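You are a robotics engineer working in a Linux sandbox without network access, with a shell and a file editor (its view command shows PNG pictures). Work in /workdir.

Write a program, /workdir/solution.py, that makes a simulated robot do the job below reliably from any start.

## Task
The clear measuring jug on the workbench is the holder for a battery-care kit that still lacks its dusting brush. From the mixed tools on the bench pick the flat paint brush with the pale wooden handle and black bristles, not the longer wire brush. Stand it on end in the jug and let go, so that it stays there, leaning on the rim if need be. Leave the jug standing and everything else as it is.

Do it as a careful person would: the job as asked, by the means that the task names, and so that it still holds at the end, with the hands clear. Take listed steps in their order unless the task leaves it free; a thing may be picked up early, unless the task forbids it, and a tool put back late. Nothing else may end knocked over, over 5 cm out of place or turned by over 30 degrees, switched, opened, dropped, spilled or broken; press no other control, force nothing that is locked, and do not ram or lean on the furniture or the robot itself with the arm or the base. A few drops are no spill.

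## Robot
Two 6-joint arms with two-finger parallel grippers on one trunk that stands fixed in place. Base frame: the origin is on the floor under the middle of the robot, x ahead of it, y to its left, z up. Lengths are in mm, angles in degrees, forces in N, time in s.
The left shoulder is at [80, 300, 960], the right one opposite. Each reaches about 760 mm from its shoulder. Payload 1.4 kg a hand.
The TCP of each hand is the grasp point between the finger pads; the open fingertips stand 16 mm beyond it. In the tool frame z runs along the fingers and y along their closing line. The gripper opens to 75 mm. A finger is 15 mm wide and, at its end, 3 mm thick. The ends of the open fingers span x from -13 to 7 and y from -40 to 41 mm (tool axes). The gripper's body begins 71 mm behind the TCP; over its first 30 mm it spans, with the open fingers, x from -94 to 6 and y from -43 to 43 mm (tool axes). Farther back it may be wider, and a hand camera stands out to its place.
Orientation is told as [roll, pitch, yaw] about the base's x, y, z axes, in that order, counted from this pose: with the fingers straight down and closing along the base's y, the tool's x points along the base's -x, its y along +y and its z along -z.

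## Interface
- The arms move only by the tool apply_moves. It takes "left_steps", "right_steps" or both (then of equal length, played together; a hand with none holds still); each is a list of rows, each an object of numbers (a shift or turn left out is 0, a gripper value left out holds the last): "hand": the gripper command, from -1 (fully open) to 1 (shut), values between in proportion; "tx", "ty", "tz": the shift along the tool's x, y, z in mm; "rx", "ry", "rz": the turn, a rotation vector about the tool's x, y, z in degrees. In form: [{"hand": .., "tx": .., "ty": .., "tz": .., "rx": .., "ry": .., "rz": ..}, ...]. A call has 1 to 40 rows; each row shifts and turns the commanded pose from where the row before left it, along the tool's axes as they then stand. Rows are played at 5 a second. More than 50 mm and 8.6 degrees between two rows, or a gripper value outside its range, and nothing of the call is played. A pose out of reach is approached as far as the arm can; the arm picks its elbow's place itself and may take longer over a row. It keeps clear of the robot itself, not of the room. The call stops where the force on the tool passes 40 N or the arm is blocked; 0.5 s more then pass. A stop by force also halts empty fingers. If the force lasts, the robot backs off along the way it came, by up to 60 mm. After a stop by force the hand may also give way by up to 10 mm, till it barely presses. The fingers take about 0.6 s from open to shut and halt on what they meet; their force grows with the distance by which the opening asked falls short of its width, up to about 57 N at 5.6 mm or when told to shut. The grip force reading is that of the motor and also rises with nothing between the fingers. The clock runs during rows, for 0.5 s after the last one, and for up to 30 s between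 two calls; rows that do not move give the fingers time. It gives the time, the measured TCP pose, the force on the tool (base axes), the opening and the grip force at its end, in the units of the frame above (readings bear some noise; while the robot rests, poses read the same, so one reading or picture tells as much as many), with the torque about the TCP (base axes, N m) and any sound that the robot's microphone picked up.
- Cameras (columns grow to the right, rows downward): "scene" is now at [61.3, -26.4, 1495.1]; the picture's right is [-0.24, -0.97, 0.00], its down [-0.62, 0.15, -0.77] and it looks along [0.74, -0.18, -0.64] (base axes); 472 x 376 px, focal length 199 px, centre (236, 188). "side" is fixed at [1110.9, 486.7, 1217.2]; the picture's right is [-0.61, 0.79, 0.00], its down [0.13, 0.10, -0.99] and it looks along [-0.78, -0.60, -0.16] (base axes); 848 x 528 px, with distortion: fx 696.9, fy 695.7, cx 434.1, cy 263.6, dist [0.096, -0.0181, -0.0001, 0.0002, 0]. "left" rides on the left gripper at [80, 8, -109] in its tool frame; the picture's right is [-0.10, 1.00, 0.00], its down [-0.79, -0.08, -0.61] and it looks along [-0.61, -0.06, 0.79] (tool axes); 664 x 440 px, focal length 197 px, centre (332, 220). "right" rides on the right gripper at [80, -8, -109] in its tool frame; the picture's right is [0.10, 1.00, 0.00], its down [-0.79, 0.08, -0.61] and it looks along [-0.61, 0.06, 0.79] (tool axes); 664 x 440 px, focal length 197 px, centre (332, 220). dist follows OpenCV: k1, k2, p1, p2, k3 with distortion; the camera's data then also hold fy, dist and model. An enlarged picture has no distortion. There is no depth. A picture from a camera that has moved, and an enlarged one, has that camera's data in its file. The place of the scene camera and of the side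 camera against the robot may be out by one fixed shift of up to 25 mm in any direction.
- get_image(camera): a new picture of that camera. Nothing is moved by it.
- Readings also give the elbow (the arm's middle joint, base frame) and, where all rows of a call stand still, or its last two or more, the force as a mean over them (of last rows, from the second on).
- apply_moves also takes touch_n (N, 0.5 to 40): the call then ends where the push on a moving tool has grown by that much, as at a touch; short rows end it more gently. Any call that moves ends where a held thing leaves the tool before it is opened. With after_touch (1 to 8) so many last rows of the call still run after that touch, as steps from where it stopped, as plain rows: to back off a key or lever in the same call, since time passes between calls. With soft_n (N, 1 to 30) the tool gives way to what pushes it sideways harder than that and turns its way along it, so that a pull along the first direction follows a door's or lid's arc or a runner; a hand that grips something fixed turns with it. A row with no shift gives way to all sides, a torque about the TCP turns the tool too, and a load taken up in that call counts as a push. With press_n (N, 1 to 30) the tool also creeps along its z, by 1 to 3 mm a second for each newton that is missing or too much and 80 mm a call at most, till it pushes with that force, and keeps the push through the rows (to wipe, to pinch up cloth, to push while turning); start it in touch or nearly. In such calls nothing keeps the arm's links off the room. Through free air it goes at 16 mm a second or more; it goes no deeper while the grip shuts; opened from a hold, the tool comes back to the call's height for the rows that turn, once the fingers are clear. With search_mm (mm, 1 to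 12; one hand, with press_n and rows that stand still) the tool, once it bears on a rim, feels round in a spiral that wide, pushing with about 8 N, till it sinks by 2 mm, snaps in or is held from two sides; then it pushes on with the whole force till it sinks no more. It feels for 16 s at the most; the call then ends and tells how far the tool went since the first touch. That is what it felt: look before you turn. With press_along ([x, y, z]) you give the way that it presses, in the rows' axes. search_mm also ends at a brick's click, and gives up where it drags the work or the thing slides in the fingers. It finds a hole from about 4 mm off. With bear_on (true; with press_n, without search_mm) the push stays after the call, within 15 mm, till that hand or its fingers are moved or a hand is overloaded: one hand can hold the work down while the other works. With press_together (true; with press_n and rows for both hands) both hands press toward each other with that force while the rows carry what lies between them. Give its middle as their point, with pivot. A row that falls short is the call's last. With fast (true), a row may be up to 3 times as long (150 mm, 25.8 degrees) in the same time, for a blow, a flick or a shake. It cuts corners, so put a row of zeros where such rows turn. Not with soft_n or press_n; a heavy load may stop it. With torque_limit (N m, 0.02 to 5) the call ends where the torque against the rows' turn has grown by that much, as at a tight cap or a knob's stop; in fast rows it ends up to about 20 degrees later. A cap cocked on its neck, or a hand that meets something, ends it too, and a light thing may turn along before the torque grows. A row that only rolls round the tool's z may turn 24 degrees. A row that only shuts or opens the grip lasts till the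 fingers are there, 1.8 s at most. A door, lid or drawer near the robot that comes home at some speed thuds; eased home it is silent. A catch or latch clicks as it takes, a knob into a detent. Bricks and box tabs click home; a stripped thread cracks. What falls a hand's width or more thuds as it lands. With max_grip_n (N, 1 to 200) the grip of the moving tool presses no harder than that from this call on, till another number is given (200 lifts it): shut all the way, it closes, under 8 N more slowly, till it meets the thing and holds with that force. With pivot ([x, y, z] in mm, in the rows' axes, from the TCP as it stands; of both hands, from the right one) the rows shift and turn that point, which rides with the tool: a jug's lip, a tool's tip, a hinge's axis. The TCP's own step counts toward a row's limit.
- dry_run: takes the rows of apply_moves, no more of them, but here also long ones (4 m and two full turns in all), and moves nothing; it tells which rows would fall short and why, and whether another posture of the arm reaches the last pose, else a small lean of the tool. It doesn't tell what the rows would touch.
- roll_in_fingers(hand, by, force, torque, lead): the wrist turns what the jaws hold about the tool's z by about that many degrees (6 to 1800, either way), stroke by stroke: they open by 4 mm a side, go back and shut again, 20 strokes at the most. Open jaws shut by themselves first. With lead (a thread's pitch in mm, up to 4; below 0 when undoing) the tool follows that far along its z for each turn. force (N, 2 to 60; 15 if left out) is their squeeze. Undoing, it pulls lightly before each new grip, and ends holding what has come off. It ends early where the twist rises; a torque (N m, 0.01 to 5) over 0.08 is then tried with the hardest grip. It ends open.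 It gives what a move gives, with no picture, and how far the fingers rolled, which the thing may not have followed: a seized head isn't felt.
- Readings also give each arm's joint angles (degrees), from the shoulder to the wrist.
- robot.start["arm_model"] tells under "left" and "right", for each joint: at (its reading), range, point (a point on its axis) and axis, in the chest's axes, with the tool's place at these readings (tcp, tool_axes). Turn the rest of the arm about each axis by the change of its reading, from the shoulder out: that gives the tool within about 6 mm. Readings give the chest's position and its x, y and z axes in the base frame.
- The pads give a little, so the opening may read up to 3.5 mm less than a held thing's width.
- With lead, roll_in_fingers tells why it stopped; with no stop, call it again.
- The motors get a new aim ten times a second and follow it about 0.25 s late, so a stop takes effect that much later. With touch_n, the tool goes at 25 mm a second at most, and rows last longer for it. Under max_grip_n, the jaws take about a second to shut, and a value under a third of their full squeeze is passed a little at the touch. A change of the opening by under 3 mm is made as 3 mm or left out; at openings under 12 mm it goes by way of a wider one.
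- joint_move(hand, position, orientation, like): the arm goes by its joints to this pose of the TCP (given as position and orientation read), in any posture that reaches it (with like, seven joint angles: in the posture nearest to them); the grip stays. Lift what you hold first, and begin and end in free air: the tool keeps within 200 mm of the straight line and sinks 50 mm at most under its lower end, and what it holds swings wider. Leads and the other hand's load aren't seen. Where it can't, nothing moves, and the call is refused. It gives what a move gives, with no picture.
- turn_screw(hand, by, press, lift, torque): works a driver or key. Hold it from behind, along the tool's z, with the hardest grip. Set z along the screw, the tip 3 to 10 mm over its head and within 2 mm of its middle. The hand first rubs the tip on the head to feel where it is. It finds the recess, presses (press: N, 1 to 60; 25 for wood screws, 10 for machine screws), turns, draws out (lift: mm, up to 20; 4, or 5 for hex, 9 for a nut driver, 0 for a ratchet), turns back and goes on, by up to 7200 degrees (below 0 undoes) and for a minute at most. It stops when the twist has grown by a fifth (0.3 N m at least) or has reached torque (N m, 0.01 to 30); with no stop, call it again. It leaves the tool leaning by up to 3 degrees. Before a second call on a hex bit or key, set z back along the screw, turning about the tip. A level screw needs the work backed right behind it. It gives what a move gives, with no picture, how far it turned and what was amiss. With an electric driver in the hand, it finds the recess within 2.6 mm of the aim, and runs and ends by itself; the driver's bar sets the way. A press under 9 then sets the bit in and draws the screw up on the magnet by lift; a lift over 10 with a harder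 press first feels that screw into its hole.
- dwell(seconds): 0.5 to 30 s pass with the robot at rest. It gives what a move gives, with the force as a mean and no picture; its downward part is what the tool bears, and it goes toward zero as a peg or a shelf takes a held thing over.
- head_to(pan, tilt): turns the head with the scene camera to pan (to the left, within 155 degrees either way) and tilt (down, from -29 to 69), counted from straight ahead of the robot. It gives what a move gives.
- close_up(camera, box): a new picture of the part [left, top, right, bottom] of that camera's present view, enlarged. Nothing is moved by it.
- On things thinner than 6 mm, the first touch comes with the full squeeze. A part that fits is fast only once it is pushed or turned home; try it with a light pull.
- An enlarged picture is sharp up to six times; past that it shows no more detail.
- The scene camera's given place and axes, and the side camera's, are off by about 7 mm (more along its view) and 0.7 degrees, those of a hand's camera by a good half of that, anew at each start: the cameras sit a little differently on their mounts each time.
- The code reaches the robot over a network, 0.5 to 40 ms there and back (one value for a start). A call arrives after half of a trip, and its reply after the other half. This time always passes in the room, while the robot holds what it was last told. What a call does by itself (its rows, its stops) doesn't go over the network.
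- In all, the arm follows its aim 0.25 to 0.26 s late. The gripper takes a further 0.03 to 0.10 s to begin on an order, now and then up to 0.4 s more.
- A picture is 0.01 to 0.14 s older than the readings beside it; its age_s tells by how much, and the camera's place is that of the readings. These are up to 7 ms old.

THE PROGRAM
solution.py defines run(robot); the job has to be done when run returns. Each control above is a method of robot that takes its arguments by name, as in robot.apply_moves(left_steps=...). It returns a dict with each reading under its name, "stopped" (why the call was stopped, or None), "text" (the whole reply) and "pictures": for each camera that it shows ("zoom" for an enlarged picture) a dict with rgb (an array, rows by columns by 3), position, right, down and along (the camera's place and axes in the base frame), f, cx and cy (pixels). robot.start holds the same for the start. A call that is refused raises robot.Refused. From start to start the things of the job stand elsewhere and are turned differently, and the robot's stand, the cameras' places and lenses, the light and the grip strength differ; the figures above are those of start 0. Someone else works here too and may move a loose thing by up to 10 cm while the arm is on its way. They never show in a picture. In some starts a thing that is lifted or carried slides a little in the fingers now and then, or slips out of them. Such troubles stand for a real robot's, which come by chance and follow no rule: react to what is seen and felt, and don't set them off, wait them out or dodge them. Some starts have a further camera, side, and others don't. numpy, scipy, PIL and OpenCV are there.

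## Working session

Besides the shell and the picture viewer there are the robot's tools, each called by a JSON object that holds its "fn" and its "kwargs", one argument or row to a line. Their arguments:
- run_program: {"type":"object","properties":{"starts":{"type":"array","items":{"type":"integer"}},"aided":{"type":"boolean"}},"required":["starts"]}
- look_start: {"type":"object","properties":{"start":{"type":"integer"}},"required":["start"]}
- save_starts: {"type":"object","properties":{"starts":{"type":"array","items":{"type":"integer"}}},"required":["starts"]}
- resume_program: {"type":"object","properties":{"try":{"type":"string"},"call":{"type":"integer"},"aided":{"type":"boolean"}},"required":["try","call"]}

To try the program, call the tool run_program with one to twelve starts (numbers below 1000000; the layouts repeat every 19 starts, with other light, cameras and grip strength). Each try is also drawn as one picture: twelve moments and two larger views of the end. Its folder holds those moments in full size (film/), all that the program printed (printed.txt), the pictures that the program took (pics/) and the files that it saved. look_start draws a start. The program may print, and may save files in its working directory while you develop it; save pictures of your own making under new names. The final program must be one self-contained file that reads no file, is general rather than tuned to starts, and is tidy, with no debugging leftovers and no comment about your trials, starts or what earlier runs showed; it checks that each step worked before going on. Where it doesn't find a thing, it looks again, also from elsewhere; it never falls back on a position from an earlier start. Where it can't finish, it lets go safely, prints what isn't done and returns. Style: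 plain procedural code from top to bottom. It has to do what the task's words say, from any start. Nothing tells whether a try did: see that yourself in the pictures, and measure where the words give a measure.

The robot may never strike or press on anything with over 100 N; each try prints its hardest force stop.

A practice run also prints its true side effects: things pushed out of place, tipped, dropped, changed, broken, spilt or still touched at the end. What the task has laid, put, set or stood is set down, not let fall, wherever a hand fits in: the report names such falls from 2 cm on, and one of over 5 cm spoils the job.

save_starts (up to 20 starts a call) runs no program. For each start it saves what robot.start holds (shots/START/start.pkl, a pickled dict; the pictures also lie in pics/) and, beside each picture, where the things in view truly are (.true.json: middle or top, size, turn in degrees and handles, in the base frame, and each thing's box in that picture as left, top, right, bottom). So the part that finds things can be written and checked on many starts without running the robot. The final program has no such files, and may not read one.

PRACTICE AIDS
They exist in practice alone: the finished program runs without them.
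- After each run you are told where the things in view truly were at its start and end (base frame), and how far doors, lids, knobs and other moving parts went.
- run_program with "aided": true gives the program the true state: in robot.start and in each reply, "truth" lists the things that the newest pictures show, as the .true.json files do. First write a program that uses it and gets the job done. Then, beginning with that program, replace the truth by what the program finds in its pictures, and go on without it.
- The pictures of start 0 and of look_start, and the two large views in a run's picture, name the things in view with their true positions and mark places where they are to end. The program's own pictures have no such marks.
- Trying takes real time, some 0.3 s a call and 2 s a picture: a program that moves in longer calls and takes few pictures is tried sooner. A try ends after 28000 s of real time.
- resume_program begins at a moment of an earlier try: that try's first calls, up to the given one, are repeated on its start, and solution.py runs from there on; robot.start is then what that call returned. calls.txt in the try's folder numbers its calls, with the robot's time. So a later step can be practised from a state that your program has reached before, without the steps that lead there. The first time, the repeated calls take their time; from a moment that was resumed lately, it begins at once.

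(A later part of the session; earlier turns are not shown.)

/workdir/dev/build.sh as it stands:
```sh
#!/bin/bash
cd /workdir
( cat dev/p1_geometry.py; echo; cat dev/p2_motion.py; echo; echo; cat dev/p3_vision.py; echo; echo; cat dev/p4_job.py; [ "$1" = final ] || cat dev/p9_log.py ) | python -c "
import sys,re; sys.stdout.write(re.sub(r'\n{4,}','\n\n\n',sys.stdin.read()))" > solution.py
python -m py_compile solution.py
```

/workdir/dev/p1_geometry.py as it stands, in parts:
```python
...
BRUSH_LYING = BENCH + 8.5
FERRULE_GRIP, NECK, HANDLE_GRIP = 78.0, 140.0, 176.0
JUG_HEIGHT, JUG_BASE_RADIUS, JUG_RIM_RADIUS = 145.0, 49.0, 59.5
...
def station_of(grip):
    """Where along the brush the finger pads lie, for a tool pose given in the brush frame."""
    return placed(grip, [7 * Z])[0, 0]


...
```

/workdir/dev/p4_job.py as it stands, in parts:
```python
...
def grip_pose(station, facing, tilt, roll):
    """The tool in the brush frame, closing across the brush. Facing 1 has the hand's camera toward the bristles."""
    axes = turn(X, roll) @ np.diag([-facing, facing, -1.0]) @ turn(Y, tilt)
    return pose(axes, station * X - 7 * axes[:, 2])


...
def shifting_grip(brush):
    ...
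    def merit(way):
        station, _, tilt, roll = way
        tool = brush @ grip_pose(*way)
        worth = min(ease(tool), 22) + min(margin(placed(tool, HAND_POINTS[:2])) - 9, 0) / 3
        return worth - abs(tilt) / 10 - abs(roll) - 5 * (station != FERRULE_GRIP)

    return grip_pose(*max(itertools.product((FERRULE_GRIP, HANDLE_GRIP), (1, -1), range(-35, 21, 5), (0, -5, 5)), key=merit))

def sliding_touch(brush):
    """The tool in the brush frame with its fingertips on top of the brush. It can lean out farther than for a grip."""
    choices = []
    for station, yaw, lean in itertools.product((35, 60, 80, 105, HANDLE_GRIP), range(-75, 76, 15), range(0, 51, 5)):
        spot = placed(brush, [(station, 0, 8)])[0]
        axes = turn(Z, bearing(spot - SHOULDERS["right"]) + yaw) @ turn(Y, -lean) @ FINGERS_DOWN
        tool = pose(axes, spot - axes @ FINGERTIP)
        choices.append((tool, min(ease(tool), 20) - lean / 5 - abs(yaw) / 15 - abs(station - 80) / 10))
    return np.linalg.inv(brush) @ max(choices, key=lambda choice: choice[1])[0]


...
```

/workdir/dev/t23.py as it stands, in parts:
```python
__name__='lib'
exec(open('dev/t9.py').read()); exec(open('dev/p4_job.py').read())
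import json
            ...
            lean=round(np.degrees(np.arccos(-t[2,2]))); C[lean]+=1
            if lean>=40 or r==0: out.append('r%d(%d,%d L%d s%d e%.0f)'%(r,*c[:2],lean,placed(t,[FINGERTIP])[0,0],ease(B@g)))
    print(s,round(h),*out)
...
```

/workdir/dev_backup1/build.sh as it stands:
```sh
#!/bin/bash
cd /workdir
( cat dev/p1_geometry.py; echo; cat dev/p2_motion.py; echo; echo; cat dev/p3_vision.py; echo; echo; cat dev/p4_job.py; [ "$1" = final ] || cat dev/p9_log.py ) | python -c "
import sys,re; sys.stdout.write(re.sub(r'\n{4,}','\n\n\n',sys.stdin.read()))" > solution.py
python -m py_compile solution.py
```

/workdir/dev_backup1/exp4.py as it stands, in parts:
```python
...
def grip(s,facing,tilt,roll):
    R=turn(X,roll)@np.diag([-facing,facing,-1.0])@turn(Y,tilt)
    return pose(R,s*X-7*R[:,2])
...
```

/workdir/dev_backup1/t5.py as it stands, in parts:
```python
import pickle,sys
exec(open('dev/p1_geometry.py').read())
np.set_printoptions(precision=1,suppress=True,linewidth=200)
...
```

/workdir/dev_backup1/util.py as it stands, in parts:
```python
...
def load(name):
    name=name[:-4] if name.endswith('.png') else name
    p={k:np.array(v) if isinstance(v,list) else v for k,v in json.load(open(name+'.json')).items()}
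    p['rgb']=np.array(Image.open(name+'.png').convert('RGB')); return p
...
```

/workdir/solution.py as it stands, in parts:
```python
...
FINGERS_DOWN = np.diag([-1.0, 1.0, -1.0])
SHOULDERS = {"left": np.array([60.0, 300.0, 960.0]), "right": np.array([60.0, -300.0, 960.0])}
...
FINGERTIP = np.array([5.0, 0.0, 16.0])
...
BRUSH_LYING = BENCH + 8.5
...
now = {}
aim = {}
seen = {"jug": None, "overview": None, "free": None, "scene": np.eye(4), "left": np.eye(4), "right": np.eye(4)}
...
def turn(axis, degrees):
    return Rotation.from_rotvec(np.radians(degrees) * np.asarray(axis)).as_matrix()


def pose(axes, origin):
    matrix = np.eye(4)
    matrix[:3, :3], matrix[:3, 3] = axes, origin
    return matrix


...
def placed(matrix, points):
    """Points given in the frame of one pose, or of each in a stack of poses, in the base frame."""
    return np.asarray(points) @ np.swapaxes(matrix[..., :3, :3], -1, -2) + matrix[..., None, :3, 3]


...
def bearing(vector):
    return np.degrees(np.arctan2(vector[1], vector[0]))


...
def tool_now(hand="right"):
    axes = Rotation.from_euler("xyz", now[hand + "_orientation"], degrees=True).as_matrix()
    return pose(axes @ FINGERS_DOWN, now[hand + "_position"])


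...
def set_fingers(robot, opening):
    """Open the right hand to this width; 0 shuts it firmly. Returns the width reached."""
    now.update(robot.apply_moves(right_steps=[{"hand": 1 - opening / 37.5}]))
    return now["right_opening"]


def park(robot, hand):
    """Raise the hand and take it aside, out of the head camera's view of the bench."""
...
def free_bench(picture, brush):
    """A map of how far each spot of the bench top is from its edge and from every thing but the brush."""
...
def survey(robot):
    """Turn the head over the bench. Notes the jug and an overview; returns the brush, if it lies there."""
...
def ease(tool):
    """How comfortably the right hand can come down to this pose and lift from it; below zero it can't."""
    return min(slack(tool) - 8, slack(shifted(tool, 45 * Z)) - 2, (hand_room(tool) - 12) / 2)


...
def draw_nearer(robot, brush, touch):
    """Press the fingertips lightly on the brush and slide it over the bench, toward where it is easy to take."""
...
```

```bash
cd /workdir; dev/build.sh final; cat >> solution.py <<'EOF'


np.set_printoptions(precision=0, suppress=True, linewidth=200)
def truth_pose(robot):
    for cam in ('right', 'scene'):
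        b = [t for t in robot.get_image(camera=cam)['truth'] if t['name'] == 'paint brush']
        if b: break
    c = np.array(b[0]['centre']); h = bearing(np.array(b[0]['handles'][0]) - c)
    return pose(turn(Z, h), [*c[:2], BRUSH_LYING]) @ pose(np.eye(3), -110 * X)
def run(robot):
    global HANDY_SPOT
    now.update(robot.start); aim.update({hand: tool_now(hand) for hand in SHOULDERS})
    park(robot, 'right'); park(robot, 'left'); b = survey(robot); seen['free'] = free_bench(seen['overview'], b)
    home = truth_pose(robot)
    def slide(station, lean, pull):
        global HANDY_SPOT
        B = truth_pose(robot); set_fingers(robot, 75)
        spot = placed(B, [(station, 0, 8)])[0]
        axes = turn(Z, bearing(spot - SHOULDERS["right"])) @ turn(Y, -lean) @ FINGERS_DOWN
        tool = pose(axes, spot - axes @ FINGERTIP)
        HANDY_SPOT = tool[:3, 3] + (pull if pull is not None else placed(home, [station * X])[0] - placed(B, [station * X])[0] + [0.1, 0, 0])
        want = (HANDY_SPOT - tool[:3, 3])[:2]
        draw_nearer(robot, B, np.linalg.inv(B) @ tool)
        A = truth_pose(robot)
        print('TEST' if pull is not None else '    ', 's', station, 'lean', lean, 'ease %.0f' % ease(tool), 'want', want, 'moved', (placed(A, [station * X]) - placed(B, [station * X]))[0, :2], 'middle', placed(A, [110 * X])[0, :2], 'heading %.0f' % bearing(A[:3, 0]))
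    for station, lean in ((18, 30), (35, 35), (80, 35), (176, 35), (195, 25), (80, 40), (35, 45), (176, 45), (80, 45)):
        slide(station, lean, np.array([-40.0, -10, 0]))
        slide(station if lean < 40 else 80, 20, None)
EOF
python -m py_compile solution.py
```

```text
(no output)
```

{"fn": "run_program", "kwargs": {
  "starts": [4,11],
  "aided": true
}}

```text
start 4: the program ran to its end; ended at 236 s after 283 calls; force stops 1, the hardest at 40 N; side effects: none; picture: runs/024_start4/film.png
truly, at the start (base frame, mm): paint brush middle [577.0, -230.0, 828.0], turned 82.0 degrees; measuring jug middle [580.0, 85.0, 892.0], turned -90.0 degrees; cross screwdriver middle [470.0, 170.0, 835.0], turned -90.0 degrees; insulating tape middle [610.0, 250.0, 829.0], turned -90.0 degrees; insulating tape middle [580.0, 100.0, 833.0], turned -90.0 degrees; wing nut of the left red link clamp middle [698.0, 270.0, 827.0], turned to 0.0 degrees (shut 0.0, open 180.0); right bench drawer middle [641.0, -387.0, 701.0], slid to 0.0 (shut 0.0, open 360.0); right red link clamp middle [715.0, -261.0, 827.0], turned 90.0 degrees; left red link clamp middle [715.0, 241.0, 827.0], turned -90.0 degrees; middle bench drawer middle [641.0, 180.0, 701.0], slid to 0.0 (shut 0.0, open 360.0); wing nut of the black inverter clamp middle [723.0, -349.0, 827.0], turned to 0.0 degrees (shut 0.0, open 180.0); wing nut of the right red link clamp middle [732.0, -291.0, 828.0], turned to -0.0 degrees (shut 0.0, open 180.0); black inverter clamp middle [740.0, -379.0, 827.0], turned -90.0 degrees; wing nut of the left black link clamp middle [768.0, 270.0, 827.0], turned to 0.0 degrees (shut 0.0, open 180.0); right black link clamp middle [785.0, -261.0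, 827.0], turned 90.0 degrees; multimeter dial middle [785.0, 365.0, 861.0], turned to 0.0 degrees (shut -50.0, open 50.0)
truly, at the end (base frame, mm): paint brush middle [567.0, -237.0, 828.0], turned 74.0 degrees; measuring jug middle [580.0, 85.0, 892.0], turned -90.0 degrees; right red link clamp middle [715.0, -261.0, 827.0], turned 90.0 degrees; wing nut of the right red link clamp middle [732.0, -291.0, 828.0], turned to -0.0 degrees (shut 0.0, open 180.0); wing nut of the black inverter clamp middle [723.0, -349.0, 827.0], turned to 0.0 degrees (shut 0.0, open 180.0); right black link clamp middle [785.0, -261.0, 827.0], turned 90.0 degrees; black inverter clamp middle [740.0, -379.0, 827.0], turned -90.0 degrees; wing nut of the right black link clamp middle [802.0, -291.0, 828.0], turned to -0.0 degrees (shut 0.0, open 180.0); red link cable middle [723.0, -10.0, 826.0]; right bench drawer middle [641.0, -387.0, 701.0], slid to 0.0 (shut 0.0, open 360.0); black link cable middle [793.0, -10.0, 826.0]; red meter probe middle [879.0, -189.0, 828.0], turned -36.0 degrees; insulating tape middle [580.0, 100.0, 833.0], turned -90.0 degrees; cross screwdriver middle [470.0, 170.0, 835.0], turned -90.0 degrees; insulating tape middle [610.0, 250.0, 829.0], turned -90.0 degrees; black meter clip middle [960.0, -216.0, 827.0], turned 90.0 degrees
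truly, parts that move: wing nut of the left red link clamp turns from 0 (shut) to 180 (open) degrees: 0 at the start, 0 to 0 on the way, 0 at the end; right bench drawer slides from 0 (shut) to 360 (open) mm: 0 at the start, 0 to 0 on the way, 0 at the end; middle bench drawer slides from 0 (shut) to 360 (open) mm: 0 at the start, 0 to 0 on the way, 0 at the end; wing nut of the black inverter clamp turns from 0 (shut) to 180 (open) degrees: 0 at the start, 0 to 0 on the way, 0 at the end; wing nut of the right red link clamp turns from 0 (shut) to 180 (open) degrees: -0 at the start, -0 to -0 on the way, -0 at the end; wing nut of the left black link clamp turns from 0 (shut) to 180 (open) degrees: 0 at the start, 0 to 0 on the way, 0 at the end; multimeter dial turns from -50 (shut) to 50 (open) degrees: 0 at the start, 0 to 0 on the way, 0 at the end; wing nut of the right black link clamp turns from 0 (shut) to 180 (open) degrees: -0 at the start, -0 to -0 on the way, -0 at the end
TEST s 18 lean 30 ease 25 want [-40. -10.] moved [-35. -11.] middle [ 586. -236.] heading -70
     s 18 lean 20 ease 24 want [36. 11.] moved [0. 0.] middle [ 586. -236.] heading -70
TEST s 35 lean 35 ease 40 want [-40. -10.] moved [0. 0.] middle [ 586. -236.] heading -70
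     s 35 lean 20 ease 24 want [27. 10.] moved [1. 1.] middle [ 585. -236.] heading -72
The right hand stopped short: stopped in row 2 (right hand): the force on the tool passed its limit at 40 N (the readings are from after the stop); the commanded pose is now the measured one
TEST s 80 lean 35 ease 54 want [-40. -10.] moved [0. 0.] middle [ 585. -236.] heading -72
     s 80 lean 20 ease 20 want [6. 7.] moved [-0. -0.] middle [ 585. -236.] heading -71
TEST s 176 lean 35 ease 46 want [-40. -10.] moved [-3. -2.] middle [ 585. -237.] heading -74
     s 176 lean 20 ease 0 want [-35.   5.] moved [0. 0.] middle [ 585. -237.] heading -74
TEST s 195 lean 25 ease 19 want [-40. -10.] moved [-20.  -3.] middle [ 577. -237.] heading -82
     s 195 lean 20 ease 16 want [-24.   7.] moved [0. 0.] middle [ 577. -237.] heading -82
TEST s 80 lean 40 ease 55 want [-40. -10.] moved [-22.  -5.] middle [ 558. -241.] heading -76
     s 80 lean 20 ease 33 want [31. 12.] moved [30.  7.] middle [ 580. -235.] heading -91
TEST s 35 lean 45 ease 37 want [-40. -10.] moved [7. 0.] middle [ 579. -234.] heading -97
     s 80 lean 20 ease 14 want [-1.  4.] moved [0. 0.] middle [ 579. -234.] heading -97
TEST s 176 lean 45 ease 49 want [-40. -10.] moved [-11.  -3.] middle [ 575. -238.] heading -104
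     s 80 lean 20 ease 15 want [-1.  9.] moved [0. 0.] middle [ 575. -238.] heading -104
TEST s 80 lean 45 ease 55 want [-40. -10.] moved [-25.  -4.] middle [ 555. -243.] heading -94
     s 80 lean 20 ease 31 want [24. 13.] moved [18.  5.] middle [ 567. -237.] heading -106

start 11: the program ran to its end; ended at 265 s after 298 calls; force stops 0; side effects: none; picture: runs/024_start11/film.png
truly, at the start (base frame, mm): paint brush middle [561.0, -103.0, 828.0], turned -90.0 degrees; measuring jug middle [580.0, 135.0, 892.0], turned -90.0 degrees; cross screwdriver middle [470.0, 220.0, 835.0], turned -90.0 degrees; insulating tape middle [610.0, 300.0, 829.0], turned -90.0 degrees; insulating tape middle [580.0, 150.0, 833.0], turned -90.0 degrees; right bench drawer middle [641.0, -337.0, 701.0], slid to 0.0 (shut 0.0, open 360.0); middle bench drawer middle [641.0, 230.0, 701.0], slid to 0.0 (shut 0.0, open 360.0); left red link clamp middle [715.0, 291.0, 827.0], turned -90.0 degrees; wing nut of the black inverter clamp middle [723.0, -299.0, 827.0], turned to 0.0 degrees (shut 0.0, open 180.0); right red link clamp middle [715.0, -211.0, 827.0], turned 90.0 degrees; wing nut of the right red link clamp middle [732.0, -241.0, 828.0], turned to -0.0 degrees (shut 0.0, open 180.0); black inverter clamp middle [740.0, -329.0, 827.0], turned -90.0 degrees; left black link clamp middle [785.0, 291.0, 827.0], turned -90.0 degrees; right black link clamp middle [785.0, -211.0, 827.0], turned 90.0 degrees; wing nut of the right black link clamp middle [802.0, -241.0, 828.0], turned to -0.0 degrees (shut 0.0, open 180.0); red link cable middle [723.0, 40.0, 826.0]
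truly, at the end (base frame, mm): paint brush middle [574.0, -92.0, 828.0], turned -61.0 degrees; measuring jug middle [580.0, 136.0, 892.0], turned -90.0 degrees; right red link clamp middle [715.0, -211.0, 827.0], turned 90.0 degrees; wing nut of the right red link clamp middle [732.0, -241.0, 828.0], turned to -0.0 degrees (shut 0.0, open 180.0); red link cable middle [723.0, 40.0, 826.0]; right black link clamp middle [785.0, -211.0, 827.0], turned 90.0 degrees; wing nut of the black inverter clamp middle [723.0, -299.0, 827.0], turned to 0.0 degrees (shut 0.0, open 180.0); wing nut of the right black link clamp middle [802.0, -241.0, 828.0], turned to -0.0 degrees (shut 0.0, open 180.0); black inverter clamp middle [740.0, -329.0, 827.0], turned -90.0 degrees; insulating tape middle [580.0, 150.0, 833.0], turned -90.0 degrees; black link cable middle [793.0, 40.0, 826.0]; right bench drawer middle [641.0, -337.0, 701.0], slid to 0.0 (shut 0.0, open 360.0); cross screwdriver middle [470.0, 220.0, 835.0], turned -90.0 degrees; red meter probe middle [879.0, -139.0, 828.0], turned -36.0 degrees; insulating tape middle [610.0, 300.0, 829.0], turned -90.0 degrees; middle bench drawer middle [641.0, 230.0, 701.0], slid to 0.0 (shut 0.0, open 360.0)
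truly, parts that move: right bench drawer slides from 0 (shut) to 360 (open) mm: 0 at the start, 0 to 0 on the way, 0 at the end; middle bench drawer slides from 0 (shut) to 360 (open) mm: 0 at the start, 0 to 0 on the way, 0 at the end; wing nut of the black inverter clamp turns from 0 (shut) to 180 (open) degrees: 0 at the start, 0 to 0 on the way, 0 at the end; wing nut of the right red link clamp turns from 0 (shut) to 180 (open) degrees: -0 at the start, -0 to -0 on the way, -0 at the end; wing nut of the right black link clamp turns from 0 (shut) to 180 (open) degrees: -0 at the start, -0 to -0 on the way, -0 at the end; multimeter dial turns from -50 (shut) to 50 (open) degrees: 0 at the start, 0 to 0 on the way, 0 at the end; wing nut of the left red link clamp turns from 0 (shut) to 180 (open) degrees: 0 at the start, 0 to 0 on the way, 0 at the end; wing nut of the left black link clamp turns from 0 (shut) to 180 (open) degrees: 0 at the start, 0 to 0 on the way, 0 at the end
TEST s 18 lean 30 ease 50 want [-40. -10.] moved [-75.  28.] middle [487. -75.] heading 89
     s 18 lean 20 ease 41 want [ 76. -28.] moved [85. -7.] middle [519. -98.] heading 124
TEST s 35 lean 35 ease 56 want [-40. -10.] moved [-31.  -8.] middle [509. -96.] heading 106
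     s 35 lean 20 ease 35 want [ 31. -10.] moved [39.  3.] middle [ 525. -104.] heading 126
TEST s 80 lean 35 ease 40 want [-40. -10.] moved [-27.  -8.] middle [ 498. -112.] heading 127
     s 80 lean 20 ease 35 want [45.  3.] moved [49. 10.] middle [ 547. -102.] heading 127
TEST s 176 lean 35 ease 6 want [-40. -10.] moved [-11.   3.] middle [539. -97.] heading 131
The right hand stopped short: it can't get there
     s 176 lean 20 ease -9 want [65. 10.] moved [71. 21.] middle [599. -84.] heading 119
TEST s 195 lean 25 ease -14 want [-40. -10.] moved [0. 0.] middle [599. -84.] heading 119
The right hand stopped short: it can't get there
     s 195 lean 20 ease -20 want [ 3. -8.] moved [0. 0.] middle [599. -84.] heading 119
TEST s 80 lean 40 ease 36 want [-40. -10.] moved [-25.  -8.] middle [574. -92.] heading 119
     s 80 lean 20 ease -14 want [-27. -15.] moved [0. 0.] middle [574. -92.] heading 119
TEST s 35 lean 45 ease 52 want [-40. -10.] moved [0. 0.] middle [574. -92.] heading 119
     s 80 lean 20 ease -14 want [-27. -15.] moved [0. 0.] middle [574. -92.] heading 119
TEST s 176 lean 45 ease -13 want [-40. -10.] moved [0. 0.] middle [574. -92.] heading 119
     s 80 lean 20 ease -14 want [-27. -15.] moved [0. 0.] middle [574. -92.] heading 119
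TEST s 80 lean 45 ease 29 want [-40. -10.] moved [0. 0.] middle [574. -92.] heading 119
     s 80 lean 20 ease -14 want [-27. -15.] moved [0. 0.] middle [574. -92.] heading 119
```

```bash
cd /workdir; for s in 4 11; do python - <<EOF
import itertools
L=[l.split() for l in open('runs/024_start$s/calls.txt')]
out=[]
for k,g in itertools.groupby(L,key=lambda l:l[3] if len(l)>3 else ''):
    g=list(g); out.append('%s%d'%({'apply_moves':'m','get_image':'I','close_up':'C'}.get(k,k),len(g))+('@%s/%.0f'%(g[0][0],float(g[0][1])) if k=='apply_moves' and len(g)>4 else ''))
print(' '.join(out)); print()
EOF
done; grep -v "apply_moves$\|get_image$\|close_up$" runs/024_start4/calls.txt | head
```

```text
m4 head_to1 I1 C1 I1 C1 I1 C1 I2 m2 I1 m4 I1 m14@22/24 I2 m2 I3 m2 I1 m1 I3 m2 I1 m2 I1 m12@56/52 I2 m2 I2 m2 I1 m4 I3 m2 I1 m3 I1 m17@91/78 I2 m2 I3 m2 I1 m2 I1 m14@121/102 I2 m2 I3 m2 I1 m2 I1 m12@148/123 I2 m2 I1 m5@165/138 I1 m12@171/143 I2 m2 I1 m2 I1 m13@191/160 I2 m2 I3 m2 I1 m2 I1 m2 I1 m16@220/184 I2 m2 I3 m2 I1 m2 I1 m13@249/207 I2 m2 I1 m2 I1 m13@270/226 I1

m4 head_to1 I1 C1 I1 C1 I1 C1 I2 m2 I1 m3 I3 m2 I1 m2 I1 m13@29/30 I2 m2 I1 m2 I1 m11@50/49 I2 m2 I1 m1 I1 m13@68/66 I2 m2 I1 m2 I1 m12@89/84 I2 m2 I1 m1 I1 m13@108/100 I2 m2 I1 m2 I1 m14@129/119 I2 m2 I1 m3 I1 m17@152/141 I2 m2 I3 m2 I2 m2 I1 m3 I1 m5@187/171 I1 m16@193/176 I2 m2 I1 m3 I3 m2 I1 m3 I1 m11@227/205 I2 m2 I1 m3 I3 m2 I3 m2 I1 m5@257/232 I3 m2 I1 m2 I1 m3 I1 m12@275/246 I2 m2 I1 m5@292/262 I2

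5 8.9 s head_to
```

View /workdir/runs/024_start4/film.png

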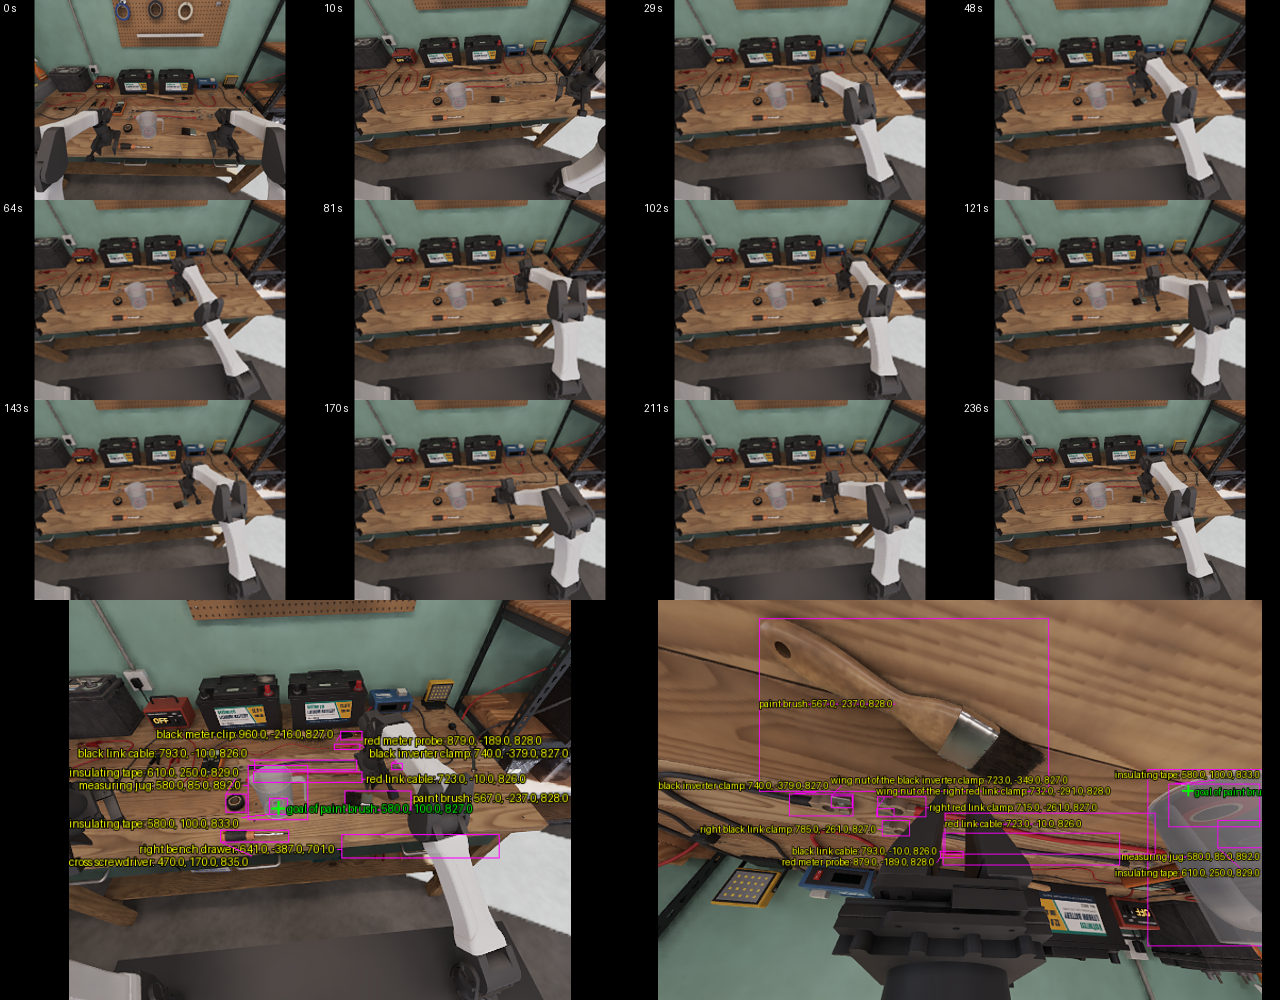

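```bash
cd /workdir; python - <<'EOF'
s=open('dev/p4_job.py').read()
s=s.replace('''    """The tool in the brush frame with its fingertips on top of the brush. It can lean out farther than for a grip."""
    choices = []
    for station, yaw, lean in itertools.product((35, 60, 80, 105, HANDLE_GRIP), range(-75, 76, 15), range(0, 51, 5)):''','''    """The tool in the brush frame with its fingertips on the brush's broad end. It reaches farther than a grip."""
    choices = []
    for station, yaw, lean in itertools.product((20, 35, 60, 80, 105), range(-75, 76, 15), range(0, 43, 3)):''')
s=s.replace("choices.append((tool, min(ease(tool), 20) - lean / 5 - abs(yaw) / 15 - abs(station - 80) / 10))",
"cost = lean / 5 + max(lean - 33, 0) / 2 + abs(yaw) / 15 + abs(station - 80) / 20\n        choices.append((tool, min(ease(tool), 14) - cost))")
s=s.replace('''        return worth - abs(tilt) / 10 - abs(roll) - 5 * (station != FERRULE_GRIP)

    return grip_pose(*max(itertools.product((FERRULE_GRIP, HANDLE_GRIP), (1, -1), range(-35, 21, 5), (0, -5, 5)), key=merit))''','''        return worth - abs(tilt) / 10 - abs(roll) - drawback[station]

    drawback = {FERRULE_GRIP: 0, HANDLE_GRIP: 5, END_GRIP: 9}
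    return grip_pose(*max(itertools.product(drawback, (1, -1), range(-35, 21, 5), (0, -5, 5)), key=merit))''')
open('dev/p4_job.py','w').write(s)
s=open('dev/p1_geometry.py').read()
s=s.replace("FERRULE_GRIP, NECK, HANDLE_GRIP = 78.0, 140.0, 176.0","FERRULE_GRIP, NECK, HANDLE_GRIP, END_GRIP = 78.0, 140.0, 176.0, 193.0")
open('dev/p1_geometry.py','w').write(s)
s=open('dev/t23.py').read()
s=s.replace("if lean>=40 or r==0: out.append('r%d(%d,%d L%d s%d e%.0f)'%(r,*c[:2],lean,placed(t,[FINGERTIP])[0,0],ease(B@g)))",
"if lean>=35 or r==0 or ease(B@t)<6: out.append('r%d(%d,%d L%d s%.0f e%.0f t%.0f)'%(r,*c[:2],lean,placed(t,[FINGERTIP])[0,0],ease(B@g),ease(B@t)))\n        elif station_of(g)>185 or ease(B@g)<6: out.append('GRIP r%d(%d,%d s%.0f e%.0f)'%(r,*c[:2],station_of(g),ease(B@g)))")
open('dev/t23.py','w').write(s)
EOF
head -20 dev/t9.py | cut -c1-200; python dev/t23.py
```

```text
import pickle,sys,time,glob
sys.path.insert(0,'dev'); from util import *
for f in('p1_geometry','p2_motion','p3_vision'): exec(open(f'dev/{f}.py').read())
np.set_printoptions(precision=1,suppress=True,linewidth=200)
def prep(e):
    global tool_now
    hand=e['cam'] if e['cam']!='scene' else None
    now['right_opening']=e['opening']; now['left_opening']=75
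    tool_now=lambda h='right': e['tool'] if h=='right' else e['left']
    return with_tones(e['pic'],hand)
def true_jug(truth):
    t=[t for t in truth if 'jug' in t['name']]
    if not t: return None
    R=turn(Z,t[0]['yaw']); return pose(R,np.array(t[0]['centre'])-R@[15,0,72])
def draw(p,B,k=1,jug=False,im=None):
    if im is None: im=cv2.resize(np.ascontiguousarray(p['rgb']),None,fx=k,fy=k,interpolation=cv2.INTER_CUBIC)
    a,b=(jug_spots if jug else brush_spots)(p,B[None]); u,v,_=project(p,(a+b)[0]/2); ev,w=(np.ones((1,999)),np.ones((1,999))) if jug else brush_evidence(p,B[None])
    for a,b,c,d in zip(u,v,ev[0],w[0]):
        if d>.5: cv2.circle(im,(int((a+.5)*k),int((b+.5)*k)),1,(int(255*(1-c)),int(255*c),255 if c<.3 else 0),-1)
    return im
0 -11
1 172 r60(601,-67 L42 s60 e-4 t11) GRIP r60(571,-59 s193 e9) GRIP r95(571,-24 s193 e-5) GRIP r60(541,-67 s193 e21)
2 19
3 162
4 -98 r95(672,-230 L39 s105 e-20 t18) r95(659,-182 L39 s80 e-20 t15) r95(659,-277 L36 s80 e-20 t16)
5 49
6 -21 r60(535,-38 L39 s20 e5 t13)
7 2
8 -13
9 -126
10 63
11 90 r95(656,-103 L39 s80 e-20 t17) r95(643,-55 L39 s80 e-20 t15)
12 20
13 98 r0(572,-137 L21 s80 e0 t16) r95(667,-137 L42 s80 e-20 t22) r95(654,-89 L39 s60 e-20 t14) r95(654,-184 L36 s80 e-20 t17)
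14 125
15 54
16 67
17 163
18 -109 r95(654,-168 L39 s105 e4 t23) GRIP r95(641,-120 s193 e16)
Counter({'all': 288, 33: 13, 39: 7, 30: 7, 24: 4, 27: 3, 42: 2, 9: 2, 36: 2, 21: 1})
```

```bash
cd /workdir; dev/build.sh; sed -n '143,150p' runs/021_start3/calls.txt
```

```text
143 183.3 s apply_moves
144 184.3 s head_to
145 184.3 s get_image
146 184.3 s close_up
147 184.9 s get_image
148 184.9 s close_up
149 186.7 s get_image
150 186.7 s close_up
```

{"fn": "resume_program", "kwargs": {
  "try": "021_start3",
  "call": 149,
  "aided": true
}}

```text
start 3: the program ran to its end; ended at 350 s after 151 calls; force stops 0; side effects: none; picture: runs/025_start3/film.png
truly, at the start (base frame, mm): paint brush middle [595.0, -251.0, 828.0], turned -18.0 degrees; measuring jug middle [630.0, 85.0, 892.0], turned -90.0 degrees; cross screwdriver middle [520.0, 170.0, 835.0], turned -90.0 degrees; insulating tape middle [660.0, 250.0, 829.0], turned -90.0 degrees; insulating tape middle [630.0, 100.0, 833.0], turned -90.0 degrees; wing nut of the left red link clamp middle [748.0, 270.0, 827.0], turned to 0.0 degrees (shut 0.0, open 180.0); right bench drawer middle [691.0, -387.0, 701.0], slid to 0.0 (shut 0.0, open 360.0); middle bench drawer middle [691.0, 180.0, 701.0], slid to 0.0 (shut 0.0, open 360.0); right red link clamp middle [765.0, -261.0, 827.0], turned 90.0 degrees; left red link clamp middle [765.0, 241.0, 827.0], turned -90.0 degrees; wing nut of the black inverter clamp middle [773.0, -349.0, 827.0], turned to 0.0 degrees (shut 0.0, open 180.0); wing nut of the right red link clamp middle [782.0, -291.0, 828.0], turned to -0.0 degrees (shut 0.0, open 180.0); black inverter clamp middle [790.0, -379.0, 827.0], turned -90.0 degrees; wing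 nut of the left black link clamp middle [818.0, 270.0, 827.0], turned to 0.0 degrees (shut 0.0, open 180.0); right black link clamp middle [835.0, -261.0, 827.0], turned 90.0 degrees; multimeter dial middle [835.0, 365.0, 861.0], turned to 0.0 degrees (shut -50.0, open 50.0)
truly, at the end (base frame, mm): paint brush middle [593.0, 76.0, 949.0], turned 34.0 degrees; measuring jug middle [630.0, 85.0, 892.0], turned -90.0 degrees; cross screwdriver middle [520.0, 170.0, 835.0], turned -90.0 degrees; insulating tape middle [660.0, 250.0, 829.0], turned -90.0 degrees; wing nut of the black inverter clamp middle [773.0, -349.0, 827.0], turned to 0.0 degrees (shut 0.0, open 180.0); right bench drawer middle [691.0, -387.0, 701.0], slid to 0.0 (shut 0.0, open 360.0); wing nut of the left red link clamp middle [748.0, 270.0, 827.0], turned to 0.0 degrees (shut 0.0, open 180.0)
truly, parts that move: wing nut of the left red link clamp turns from 0 (shut) to 180 (open) degrees: 0 at the start, 0 to 0 on the way, 0 at the end; right bench drawer slides from 0 (shut) to 360 (open) mm: 0 at the start, 0 to 0 on the way, 0 at the end; middle bench drawer slides from 0 (shut) to 360 (open) mm: 0 at the start, 0 to 0 on the way, 0 at the end; wing nut of the black inverter clamp turns from 0 (shut) to 180 (open) degrees: 0 at the start, 0 to 0 on the way, 0 at the end; wing nut of the right red link clamp turns from 0 (shut) to 180 (open) degrees: -0 at the start, -0 to -0 on the way, -0 at the end; wing nut of the left black link clamp turns from 0 (shut) to 180 (open) degrees: 0 at the start, 0 to 0 on the way, 0 at the end; multimeter dial turns from -50 (shut) to 50 (open) degrees: 0 at the start, 0 to 0 on the way, 0 at the end; wing nut of the right black link clamp turns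 from 0 (shut) to 180 (open) degrees: -0 at the start, -0 to -0 on the way, -0 at the end
189 slide [ 676. -152.] 103 s 80 lean 42 ease 16
198 from_hand 0.74 d[20  0  2 -1  0  2]
201 from_hand 0.72 d[ 1 -2  1  0  0  1]
211 lower [ 7.  2. 18.]
225 slide [ 610. -186.] 99 s 80 lean 27 ease 17
233 from_hand 0.75 d[ 0  0  3 -2 -1  2]
237 from_hand 0.74 d[ 1 -1 -1  0  0  0]
245 lower [ 1. -0. 19.]
268 pick [ 552. -240.] 96 s 176 z [-12.  -6.] ease 9 62/78/73
274 from_hand 0.75 d[0 7 5 2 2 2]
278 from_hand 0.70 d[ 0 -1  0  0  0  0]
286 lower [ 1. -0. 20.]
   picked True 30.2
302 in_hand 0.62 d[-2  5  0  2  4  4]
303 over_jug 0.66 d[-7  0 -3  0 -3 -1] foot[-14. -13. 185.] ax[-12.   3.] J73/63 TRUE foot[-16. -12. 186.] ax[-12.   4.]
308 over_jug 0.63 d[1 2 0 1 0 1] foot[-16.  -4. 165.] ax[-12.   2.] J67/62 TRUE foot[-16.  -1. 165.] ax[-13.   0.]
312 over_jug 0.64 d[-1  1  0  0  0 -1] foot[-14.   2. 161.] ax[-13.  -1.] J66/61 TRUE foot[-16.   3. 161.] ax[-13.  -1.]
316 over_jug 0.60 d[0 0 0 0 0 0] foot[-13.   0. 109.] ax[-14.  -0.] J61/61 TRUE foot[-15.   0. 110.] ax[-13.  -0.]
327 lower [-0.  1. -0.]
release  TRUE foot[-10.   0.  25.] ax[-15.  -1.]
341 stands 0.77 d[ 3  2 -2 -1 -3 -1] foot[-8.  3. 28.] ax[-18.  -1.] J75/61 TRUE foot[-11.   1.  24.] ax[-17.   0.]
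The brush stands in the jug.
```

```bash
cd /workdir; dev/build.sh; sed -i 's/drawback = {FERRULE_GRIP: 0, HANDLE_GRIP: 5, END_GRIP: 9}/drawback = {FERRULE_GRIP: 0, HANDLE_GRIP: 5, END_GRIP: -30}/' solution.py; grep -n "drawback =" solution.py
```

```text
655:    drawback = {FERRULE_GRIP: 0, HANDLE_GRIP: 5, END_GRIP: -30}
```

{"fn": "run_program", "kwargs": {
  "starts": [1,14],
  "aided": true
}}

```text
start 1: the program ran to its end; ended at 140 s after 116 calls; force stops 0; side effects: none; picture: runs/026_start1/film.png
truly, at the start (base frame, mm): paint brush middle [571.0, -119.0, 828.0], turned -8.0 degrees; measuring jug middle [580.0, 85.0, 892.0], turned -90.0 degrees; cross screwdriver middle [470.0, 170.0, 835.0], turned -90.0 degrees; insulating tape middle [610.0, 250.0, 829.0], turned -90.0 degrees; insulating tape middle [580.0, 100.0, 833.0], turned -90.0 degrees; wing nut of the left red link clamp middle [698.0, 270.0, 827.0], turned to 0.0 degrees (shut 0.0, open 180.0); right bench drawer middle [641.0, -387.0, 701.0], slid to 0.0 (shut 0.0, open 360.0); right red link clamp middle [715.0, -261.0, 827.0], turned 90.0 degrees; left red link clamp middle [715.0, 241.0, 827.0], turned -90.0 degrees; middle bench drawer middle [641.0, 180.0, 701.0], slid to 0.0 (shut 0.0, open 360.0); wing nut of the black inverter clamp middle [723.0, -349.0, 827.0], turned to 0.0 degrees (shut 0.0, open 180.0); black inverter clamp middle [740.0, -379.0, 827.0], turned -90.0 degrees; wing nut of the left black link clamp middle [768.0, 270.0, 827.0], turned to 0.0 degrees (shut 0.0, open 180.0); multimeter dial middle [785.0, 365.0, 861.0], turned to 0.0 degrees (shut -50.0, open 50.0); right black link clamp middle [785.0, -261.0, 827.0],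 turned 90.0 degrees; left black link clamp middle [785.0, 241.0, 827.0], turned -90.0 degrees
truly, at the end (base frame, mm): paint brush middle [545.0, 73.0, 949.0], turned 38.0 degrees; measuring jug middle [580.0, 85.0, 892.0], turned -90.0 degrees; cross screwdriver middle [470.0, 170.0, 835.0], turned -90.0 degrees; insulating tape middle [610.0, 250.0, 829.0], turned -90.0 degrees; wing nut of the black inverter clamp middle [723.0, -349.0, 827.0], turned to 0.0 degrees (shut 0.0, open 180.0); wing nut of the left red link clamp middle [698.0, 270.0, 827.0], turned to 0.0 degrees (shut 0.0, open 180.0); black inverter clamp middle [740.0, -379.0, 827.0], turned -90.0 degrees; right bench drawer middle [641.0, -387.0, 701.0], slid to 0.0 (shut 0.0, open 360.0); right red link clamp middle [715.0, -261.0, 827.0], turned 90.0 degrees; wing nut of the right red link clamp middle [732.0, -291.0, 828.0], turned to -0.0 degrees (shut 0.0, open 180.0); left red link clamp middle [715.0, 241.0, 827.0], turned -90.0 degrees; multimeter dial middle [785.0, 365.0, 861.0], turned to 0.0 degrees (shut -50.0, open 50.0); insulating tape middle [580.0, 100.0, 833.0], turned -90.0 degrees
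truly, parts that move: wing nut of the left red link clamp turns from 0 (shut) to 180 (open) degrees: 0 at the start, 0 to 0 on the way, 0 at the end; right bench drawer slides from 0 (shut) to 360 (open) mm: 0 at the start, 0 to 0 on the way, 0 at the end; middle bench drawer slides from 0 (shut) to 360 (open) mm: 0 at the start, 0 to 0 on the way, 0 at the end; wing nut of the black inverter clamp turns from 0 (shut) to 180 (open) degrees: 0 at the start, 0 to 0 on the way, 0 at the end; wing nut of the left black link clamp turns from 0 (shut) to 180 (open) degrees: 0 at the start, 0 to 0 on the way, 0 at the end; multimeter dial turns from -50 (shut) to 50 (open) degrees: 0 at the start, 0 to 0 on the way, 0 at the end; wing nut of the right red link clamp turns from 0 (shut) to 180 (open) degrees: -0 at the start, -0 to -0 on the way, -0 at the end; wing nut of the right black link clamp turns from 0 (shut) to 180 (open) degrees: -0 at the start, -0 to -0 on the way, -0 at the end
 10 pick [ 552. -122.] 172 s 193 z [-24.   0.] ease 22 64/77/75
 17 from_hand 0.66 d[-16  -2   0   4   2   1]
 20 from_hand 0.66 d[ 2 -1  0  0  0  0]
 27 lower [ 1. -1. 24.]
   picked True 30.0
 46 lower [ 2.  0. 28.]
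 64 pick [ 515. -317.] 105 s 176 z [-20.   0.] ease 23 64/77/74
 70 from_hand 0.77 d[-2 -7  7  0  3  3]
 73 from_hand 0.75 d[2 0 0 0 0 0]
 82 lower [ 1. -1. 19.]
   picked True 29.3
 99 in_hand 0.66 d[ 2 -2  1 -1  6  1]
100 over_jug 0.71 d[-2 -6 -9  2 -4 -1] foot[-18. -13. 204.] ax[-11.   1.] J74/66 TRUE foot[-20.  -9. 204.] ax[-11.  -0.]
105 over_jug 0.66 d[-1  0  0  0  0  0] foot[-14.  -1. 164.] ax[-13.   0.] J71/62 TRUE foot[-15.   2. 165.] ax[-13.  -0.]
109 over_jug 0.65 d[0 1 0 1 0 0] foot[-13.   1. 107.] ax[-14.   0.] J67/62 TRUE foot[-14.   3. 108.] ax[-14.  -1.]
117 lower [-0.  0.  1.]
release  TRUE foot[-13.  -0.  24.] ax[-13.   0.]
131 stands 0.80 d[ 3  2 -2 -1 -1 -1] foot[-12.   5.  27.] ax[-17.  -2.] J76/60 TRUE foot[-11.   1.  24.] ax[-17.  -0.]
The brush stands in the jug.

start 14: the program ran to its end; ended at 97 s after 77 calls; force stops 0; side effects: none; picture: runs/026_start14/film.png
truly, at the start (base frame, mm): paint brush middle [498.0, -135.0, 828.0], turned -55.0 degrees; measuring jug middle [580.0, 135.0, 892.0], turned -90.0 degrees; cross screwdriver middle [470.0, 220.0, 835.0], turned -90.0 degrees; insulating tape middle [610.0, 300.0, 829.0], turned -90.0 degrees; insulating tape middle [580.0, 150.0, 833.0], turned -90.0 degrees; right bench drawer middle [641.0, -337.0, 701.0], slid to 0.0 (shut 0.0, open 360.0); middle bench drawer middle [641.0, 230.0, 701.0], slid to 0.0 (shut 0.0, open 360.0); left red link clamp middle [715.0, 291.0, 827.0], turned -90.0 degrees; wing nut of the black inverter clamp middle [723.0, -299.0, 827.0], turned to 0.0 degrees (shut 0.0, open 180.0); right red link clamp middle [715.0, -211.0, 827.0], turned 90.0 degrees; wing nut of the right red link clamp middle [732.0, -241.0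, 828.0], turned to -0.0 degrees (shut 0.0, open 180.0); black inverter clamp middle [740.0, -329.0, 827.0], turned -90.0 degrees; left black link clamp middle [785.0, 291.0, 827.0], turned -90.0 degrees; right black link clamp middle [785.0, -211.0, 827.0], turned 90.0 degrees; red link cable middle [723.0, 40.0, 826.0]; multimeter middle [816.0, 415.0, 837.0], turned -90.0 degrees
truly, at the end (base frame, mm): paint brush middle [547.0, 121.0, 948.0], turned 41.0 degrees; measuring jug middle [580.0, 135.0, 892.0], turned -90.0 degrees; cross screwdriver middle [470.0, 220.0, 835.0], turned -90.0 degrees; insulating tape middle [610.0, 300.0, 829.0], turned -90.0 degrees; insulating tape middle [580.0, 150.0, 833.0], turned -90.0 degrees; left red link clamp middle [715.0, 291.0, 827.0], turned -90.0 degrees; wing nut of the black inverter clamp middle [723.0, -299.0, 827.0], turned to 0.0 degrees (shut 0.0, open 180.0); black inverter clamp middle [740.0, -329.0, 827.0], turned -90.0 degrees; right bench drawer middle [641.0, -337.0, 701.0], slid to 0.0 (shut 0.0, open 360.0); multimeter dial middle [785.0, 415.0, 861.0], turned to 0.0 degrees (shut -50.0, open 50.0); wing nut of the right red link clamp middle [732.0, -241.0, 828.0], turned to -0.0 degrees (shut 0.0, open 180.0); right red link clamp middle [715.0, -211.0, 827.0], turned 90.0 degrees
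truly, parts that move: right bench drawer slides from 0 (shut) to 360 (open) mm: 0 at the start, 0 to 0 on the way, 0 at the end; middle bench drawer slides from 0 (shut) to 360 (open) mm: 0 at the start, 0 to 0 on the way, 0 at the end; wing nut of the black inverter clamp turns from 0 (shut) to 180 (open) degrees: 0 at the start, 0 to 0 on the way, 0 at the end; wing nut of the right red link clamp turns from 0 (shut) to 180 (open) degrees: -0 at the start, -0 to -0 on the way, -0 at the end; multimeter dial turns from -50 (shut) to 50 (open) degrees: 0 at the start, 0 to 0 on the way, 0 at the end; wing nut of the left red link clamp turns from 0 (shut) to 180 (open) degrees: 0 at the start, 0 to 0 on the way, 0 at the end; wing nut of the left black link clamp turns from 0 (shut) to 180 (open) degrees: 0 at the start, 0 to 0 on the way, 0 at the end
 20 pick [ 481. -157.] 125 s 176 z [-20.   0.] ease 23 66/82/75
 27 from_hand 0.74 d[ 10 -25  -2   0  -3   5]
 30 from_hand 0.67 d[-1 -5  0  0  2  0]
 37 lower [ 1.  1. 26.]
   picked True 29.9
 54 in_hand 0.67 d[-1 -2 -4  0 -7 -1]
 56 over_jug 0.72 d[ 0  9  2 -1 -1 -2] foot[  9.  10. 210.] ax[-21.  -2.] J82/70 TRUE foot[  6.  11. 210.] ax[-20.  -3.]
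 59 over_jug 0.68 d[-2  0 -2 -2  2 -1] foot[-14.   3. 160.] ax[-12.  -1.] J75/68 TRUE foot[-18.   2. 161.] ax[-12.  -0.]
 65 over_jug 0.66 d[0 1 1 0 0 1] foot[-15.   0. 109.] ax[-13.   1.] J74/67 TRUE foot[-15.  -1. 111.] ax[-13.   1.]
 75 lower [ 0. -1. -1.]
release  TRUE foot[-12.  -2.  24.] ax[-15.   1.]
 88 stands 0.78 d[ 4 -2 -3  3 -2 -1] foot[-8.  0. 29.] ax[-18.  -1.] J80/65 TRUE foot[-10.  -0.  23.] ax[-17.  -0.]
The brush stands in the jug.
```

{"fn": "save_starts", "kwargs": {
  "starts": [900,901,902,903,904,905,906,907,908,909,910,911,912,913,914,915,916,917,918,919]
}}

```text
shots/900: start.pkl, pics/000_scene.true.json, pics/000_right.true.json, pics/000_left.true.json, pics/000_side.true.json
shots/901: start.pkl, pics/000_scene.true.json, pics/000_right.true.json, pics/000_left.true.json, pics/000_side.true.json
shots/902: start.pkl, pics/000_scene.true.json, pics/000_right.true.json, pics/000_left.true.json, pics/000_side.true.json
shots/903: start.pkl, pics/000_scene.true.json, pics/000_right.true.json, pics/000_left.true.json, pics/000_side.true.json
shots/904: start.pkl, pics/000_scene.true.json, pics/000_right.true.json, pics/000_left.true.json, pics/000_side.true.json
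shots/905: start.pkl, pics/000_scene.true.json, pics/000_right.true.json, pics/000_left.true.json, pics/000_side.true.json
shots/906: start.pkl, pics/000_scene.true.json, pics/000_right.true.json, pics/000_left.true.json, pics/000_side.true.json
shots/907: start.pkl, pics/000_scene.true.json, pics/000_right.true.json, pics/000_left.true.json, pics/000_side.true.json
shots/908: start.pkl, pics/000_scene.true.json, pics/000_right.true.json, pics/000_left.true.json, pics/000_side.true.json
shots/909: start.pkl, pics/000_scene.true.json, pics/000_right.true.json, pics/000_left.true.json, pics/000_side.true.json
shots/910: start.pkl, pics/000_scene.true.json, pics/000_right.true.json, pics/000_left.true.json, pics/000_side.true.json
shots/911: start.pkl, pics/000_scene.true.json, pics/000_right.true.json, pics/000_left.true.json, pics/000_side.true.json
shots/912: start.pkl, pics/000_scene.true.json, pics/000_right.true.json, pics/000_left.true.json, pics/000_side.true.json
shots/913: start.pkl, pics/000_scene.true.json, pics/000_right.true.json, pics/000_left.true.json, pics/000_side.true.json
shots/914: start.pkl, pics/000_scene.true.json, pics/000_right.true.json, pics/000_left.true.json, pics/000_side.true.json
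shots/915: start.pkl, pics/000_scene.true.json, pics/000_right.true.json, pics/000_left.true.json, pics/000_side.true.json
shots/916: start.pkl, pics/000_scene.true.json, pics/000_right.true.json, pics/000_left.true.json, pics/000_side.true.json
shots/917: start.pkl, pics/000_scene.true.json, pics/000_right.true.json, pics/000_left.true.json, pics/000_side.true.json
shots/918: start.pkl, pics/000_scene.true.json, pics/000_right.true.json, pics/000_left.true.json, pics/000_side.true.json
shots/919: start.pkl, pics/000_scene.true.json, pics/000_right.true.json, pics/000_left.true.json, pics/000_side.true.json
```

```bash
cd /workdir; python - <<'EOF'
import pickle,glob,numpy as np
for s in list(range(900,920)):
    f=glob.glob(f'shots/{s}/start.pkl')
    if not f: continue
    d=pickle.load(open(f[0],'rb'))
    print(s,' | '.join('%s %s f%.0f %s m%.0f'%(c,p['rgb'].shape[1::-1],p['f'],'DIST' if p.get('dist') is not None else '',p['rgb'].mean()) for c,p in d['pictures'].items() if c in('scene','right')), [c for c,p in d['pictures'].items() if p.get('dist') is not None], np.round(d['right_position']))
EOF
dev/build.sh final; awk 'length>120{print FILENAME": "FNR": "length}' solution.py; python -m pyflakes solution.py 2>&1 | head
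```

```text
900 scene (472, 376) f190  m89 | right (664, 440) f197  m91 ['side'] [ 397. -303.  884.]
901 scene (472, 376) f199  m91 | right (664, 440) f197  m70 ['side'] [ 398. -300.  885.]
902 scene (472, 376) f193  m98 | right (664, 440) f197  m95 ['side'] [ 397. -301.  884.]
903 scene (472, 376) f228  m110 | right (664, 440) f197  m102 ['side'] [ 398. -301.  884.]
904 scene (472, 376) f196  m100 | right (664, 440) f197  m107 ['side'] [ 396. -303.  884.]
905 scene (472, 376) f241  m90 | right (664, 440) f197  m101 ['side'] [ 277. -585.  887.]
906 scene (472, 376) f210  m103 | right (664, 440) f197  m94 ['side'] [ 399. -298.  884.]
907 scene (472, 376) f203  m90 | right (664, 440) f197  m84 ['side'] [ 397. -301.  885.]
908 scene (472, 376) f202  m91 | right (664, 440) f197  m105 ['side'] [ 398. -298.  884.]
909 scene (472, 376) f180  m85 | right (664, 440) f197  m89 ['side'] [ 394. -300.  884.]
910 scene (472, 376) f203  m98 | right (664, 440) f197  m119 ['side'] [ 397. -300.  885.]
911 scene (472, 376) f187  m90 | right (664, 440) f197  m83 ['side'] [ 398. -304.  885.]
912 scene (472, 376) f230  m89 | right (664, 440) f197  m78 ['side'] [ 399. -301.  884.]
913 scene (472, 376) f245  m84 | right (664, 440) f197  m93 ['side'] [ 397. -302.  884.]
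914 scene (472, 376) f238  m83 | right (664, 440) f197  m94 ['side'] [ 398. -302.  884.]
915 scene (472, 376) f230  m95 | right (664, 440) f197  m105 ['side'] [ 398. -301.  884.]
916 scene (472, 376) f201  m84 | right (664, 440) f197  m78 ['side'] [ 399. -303.  885.]
917 scene (472, 376) f202  m97 | right (664, 440) f197  m94 ['side'] [ 394. -301.  885.]
918 scene (472, 376) f202  m89 | right (664, 440) f197  m88 ['side'] [ 397. -300.  884.]
919 scene (472, 376) f205  m91 | right (664, 440) f197  m94 ['side'] [ 397. -302.  884.]
solution.py: 115: 123
solution.py: 198: 122
solution.py: 211: 122
solution.py: 226: 123
solution.py: 413: 126
solution.py: 783: 121
python3.13: No module named pyflakes
```

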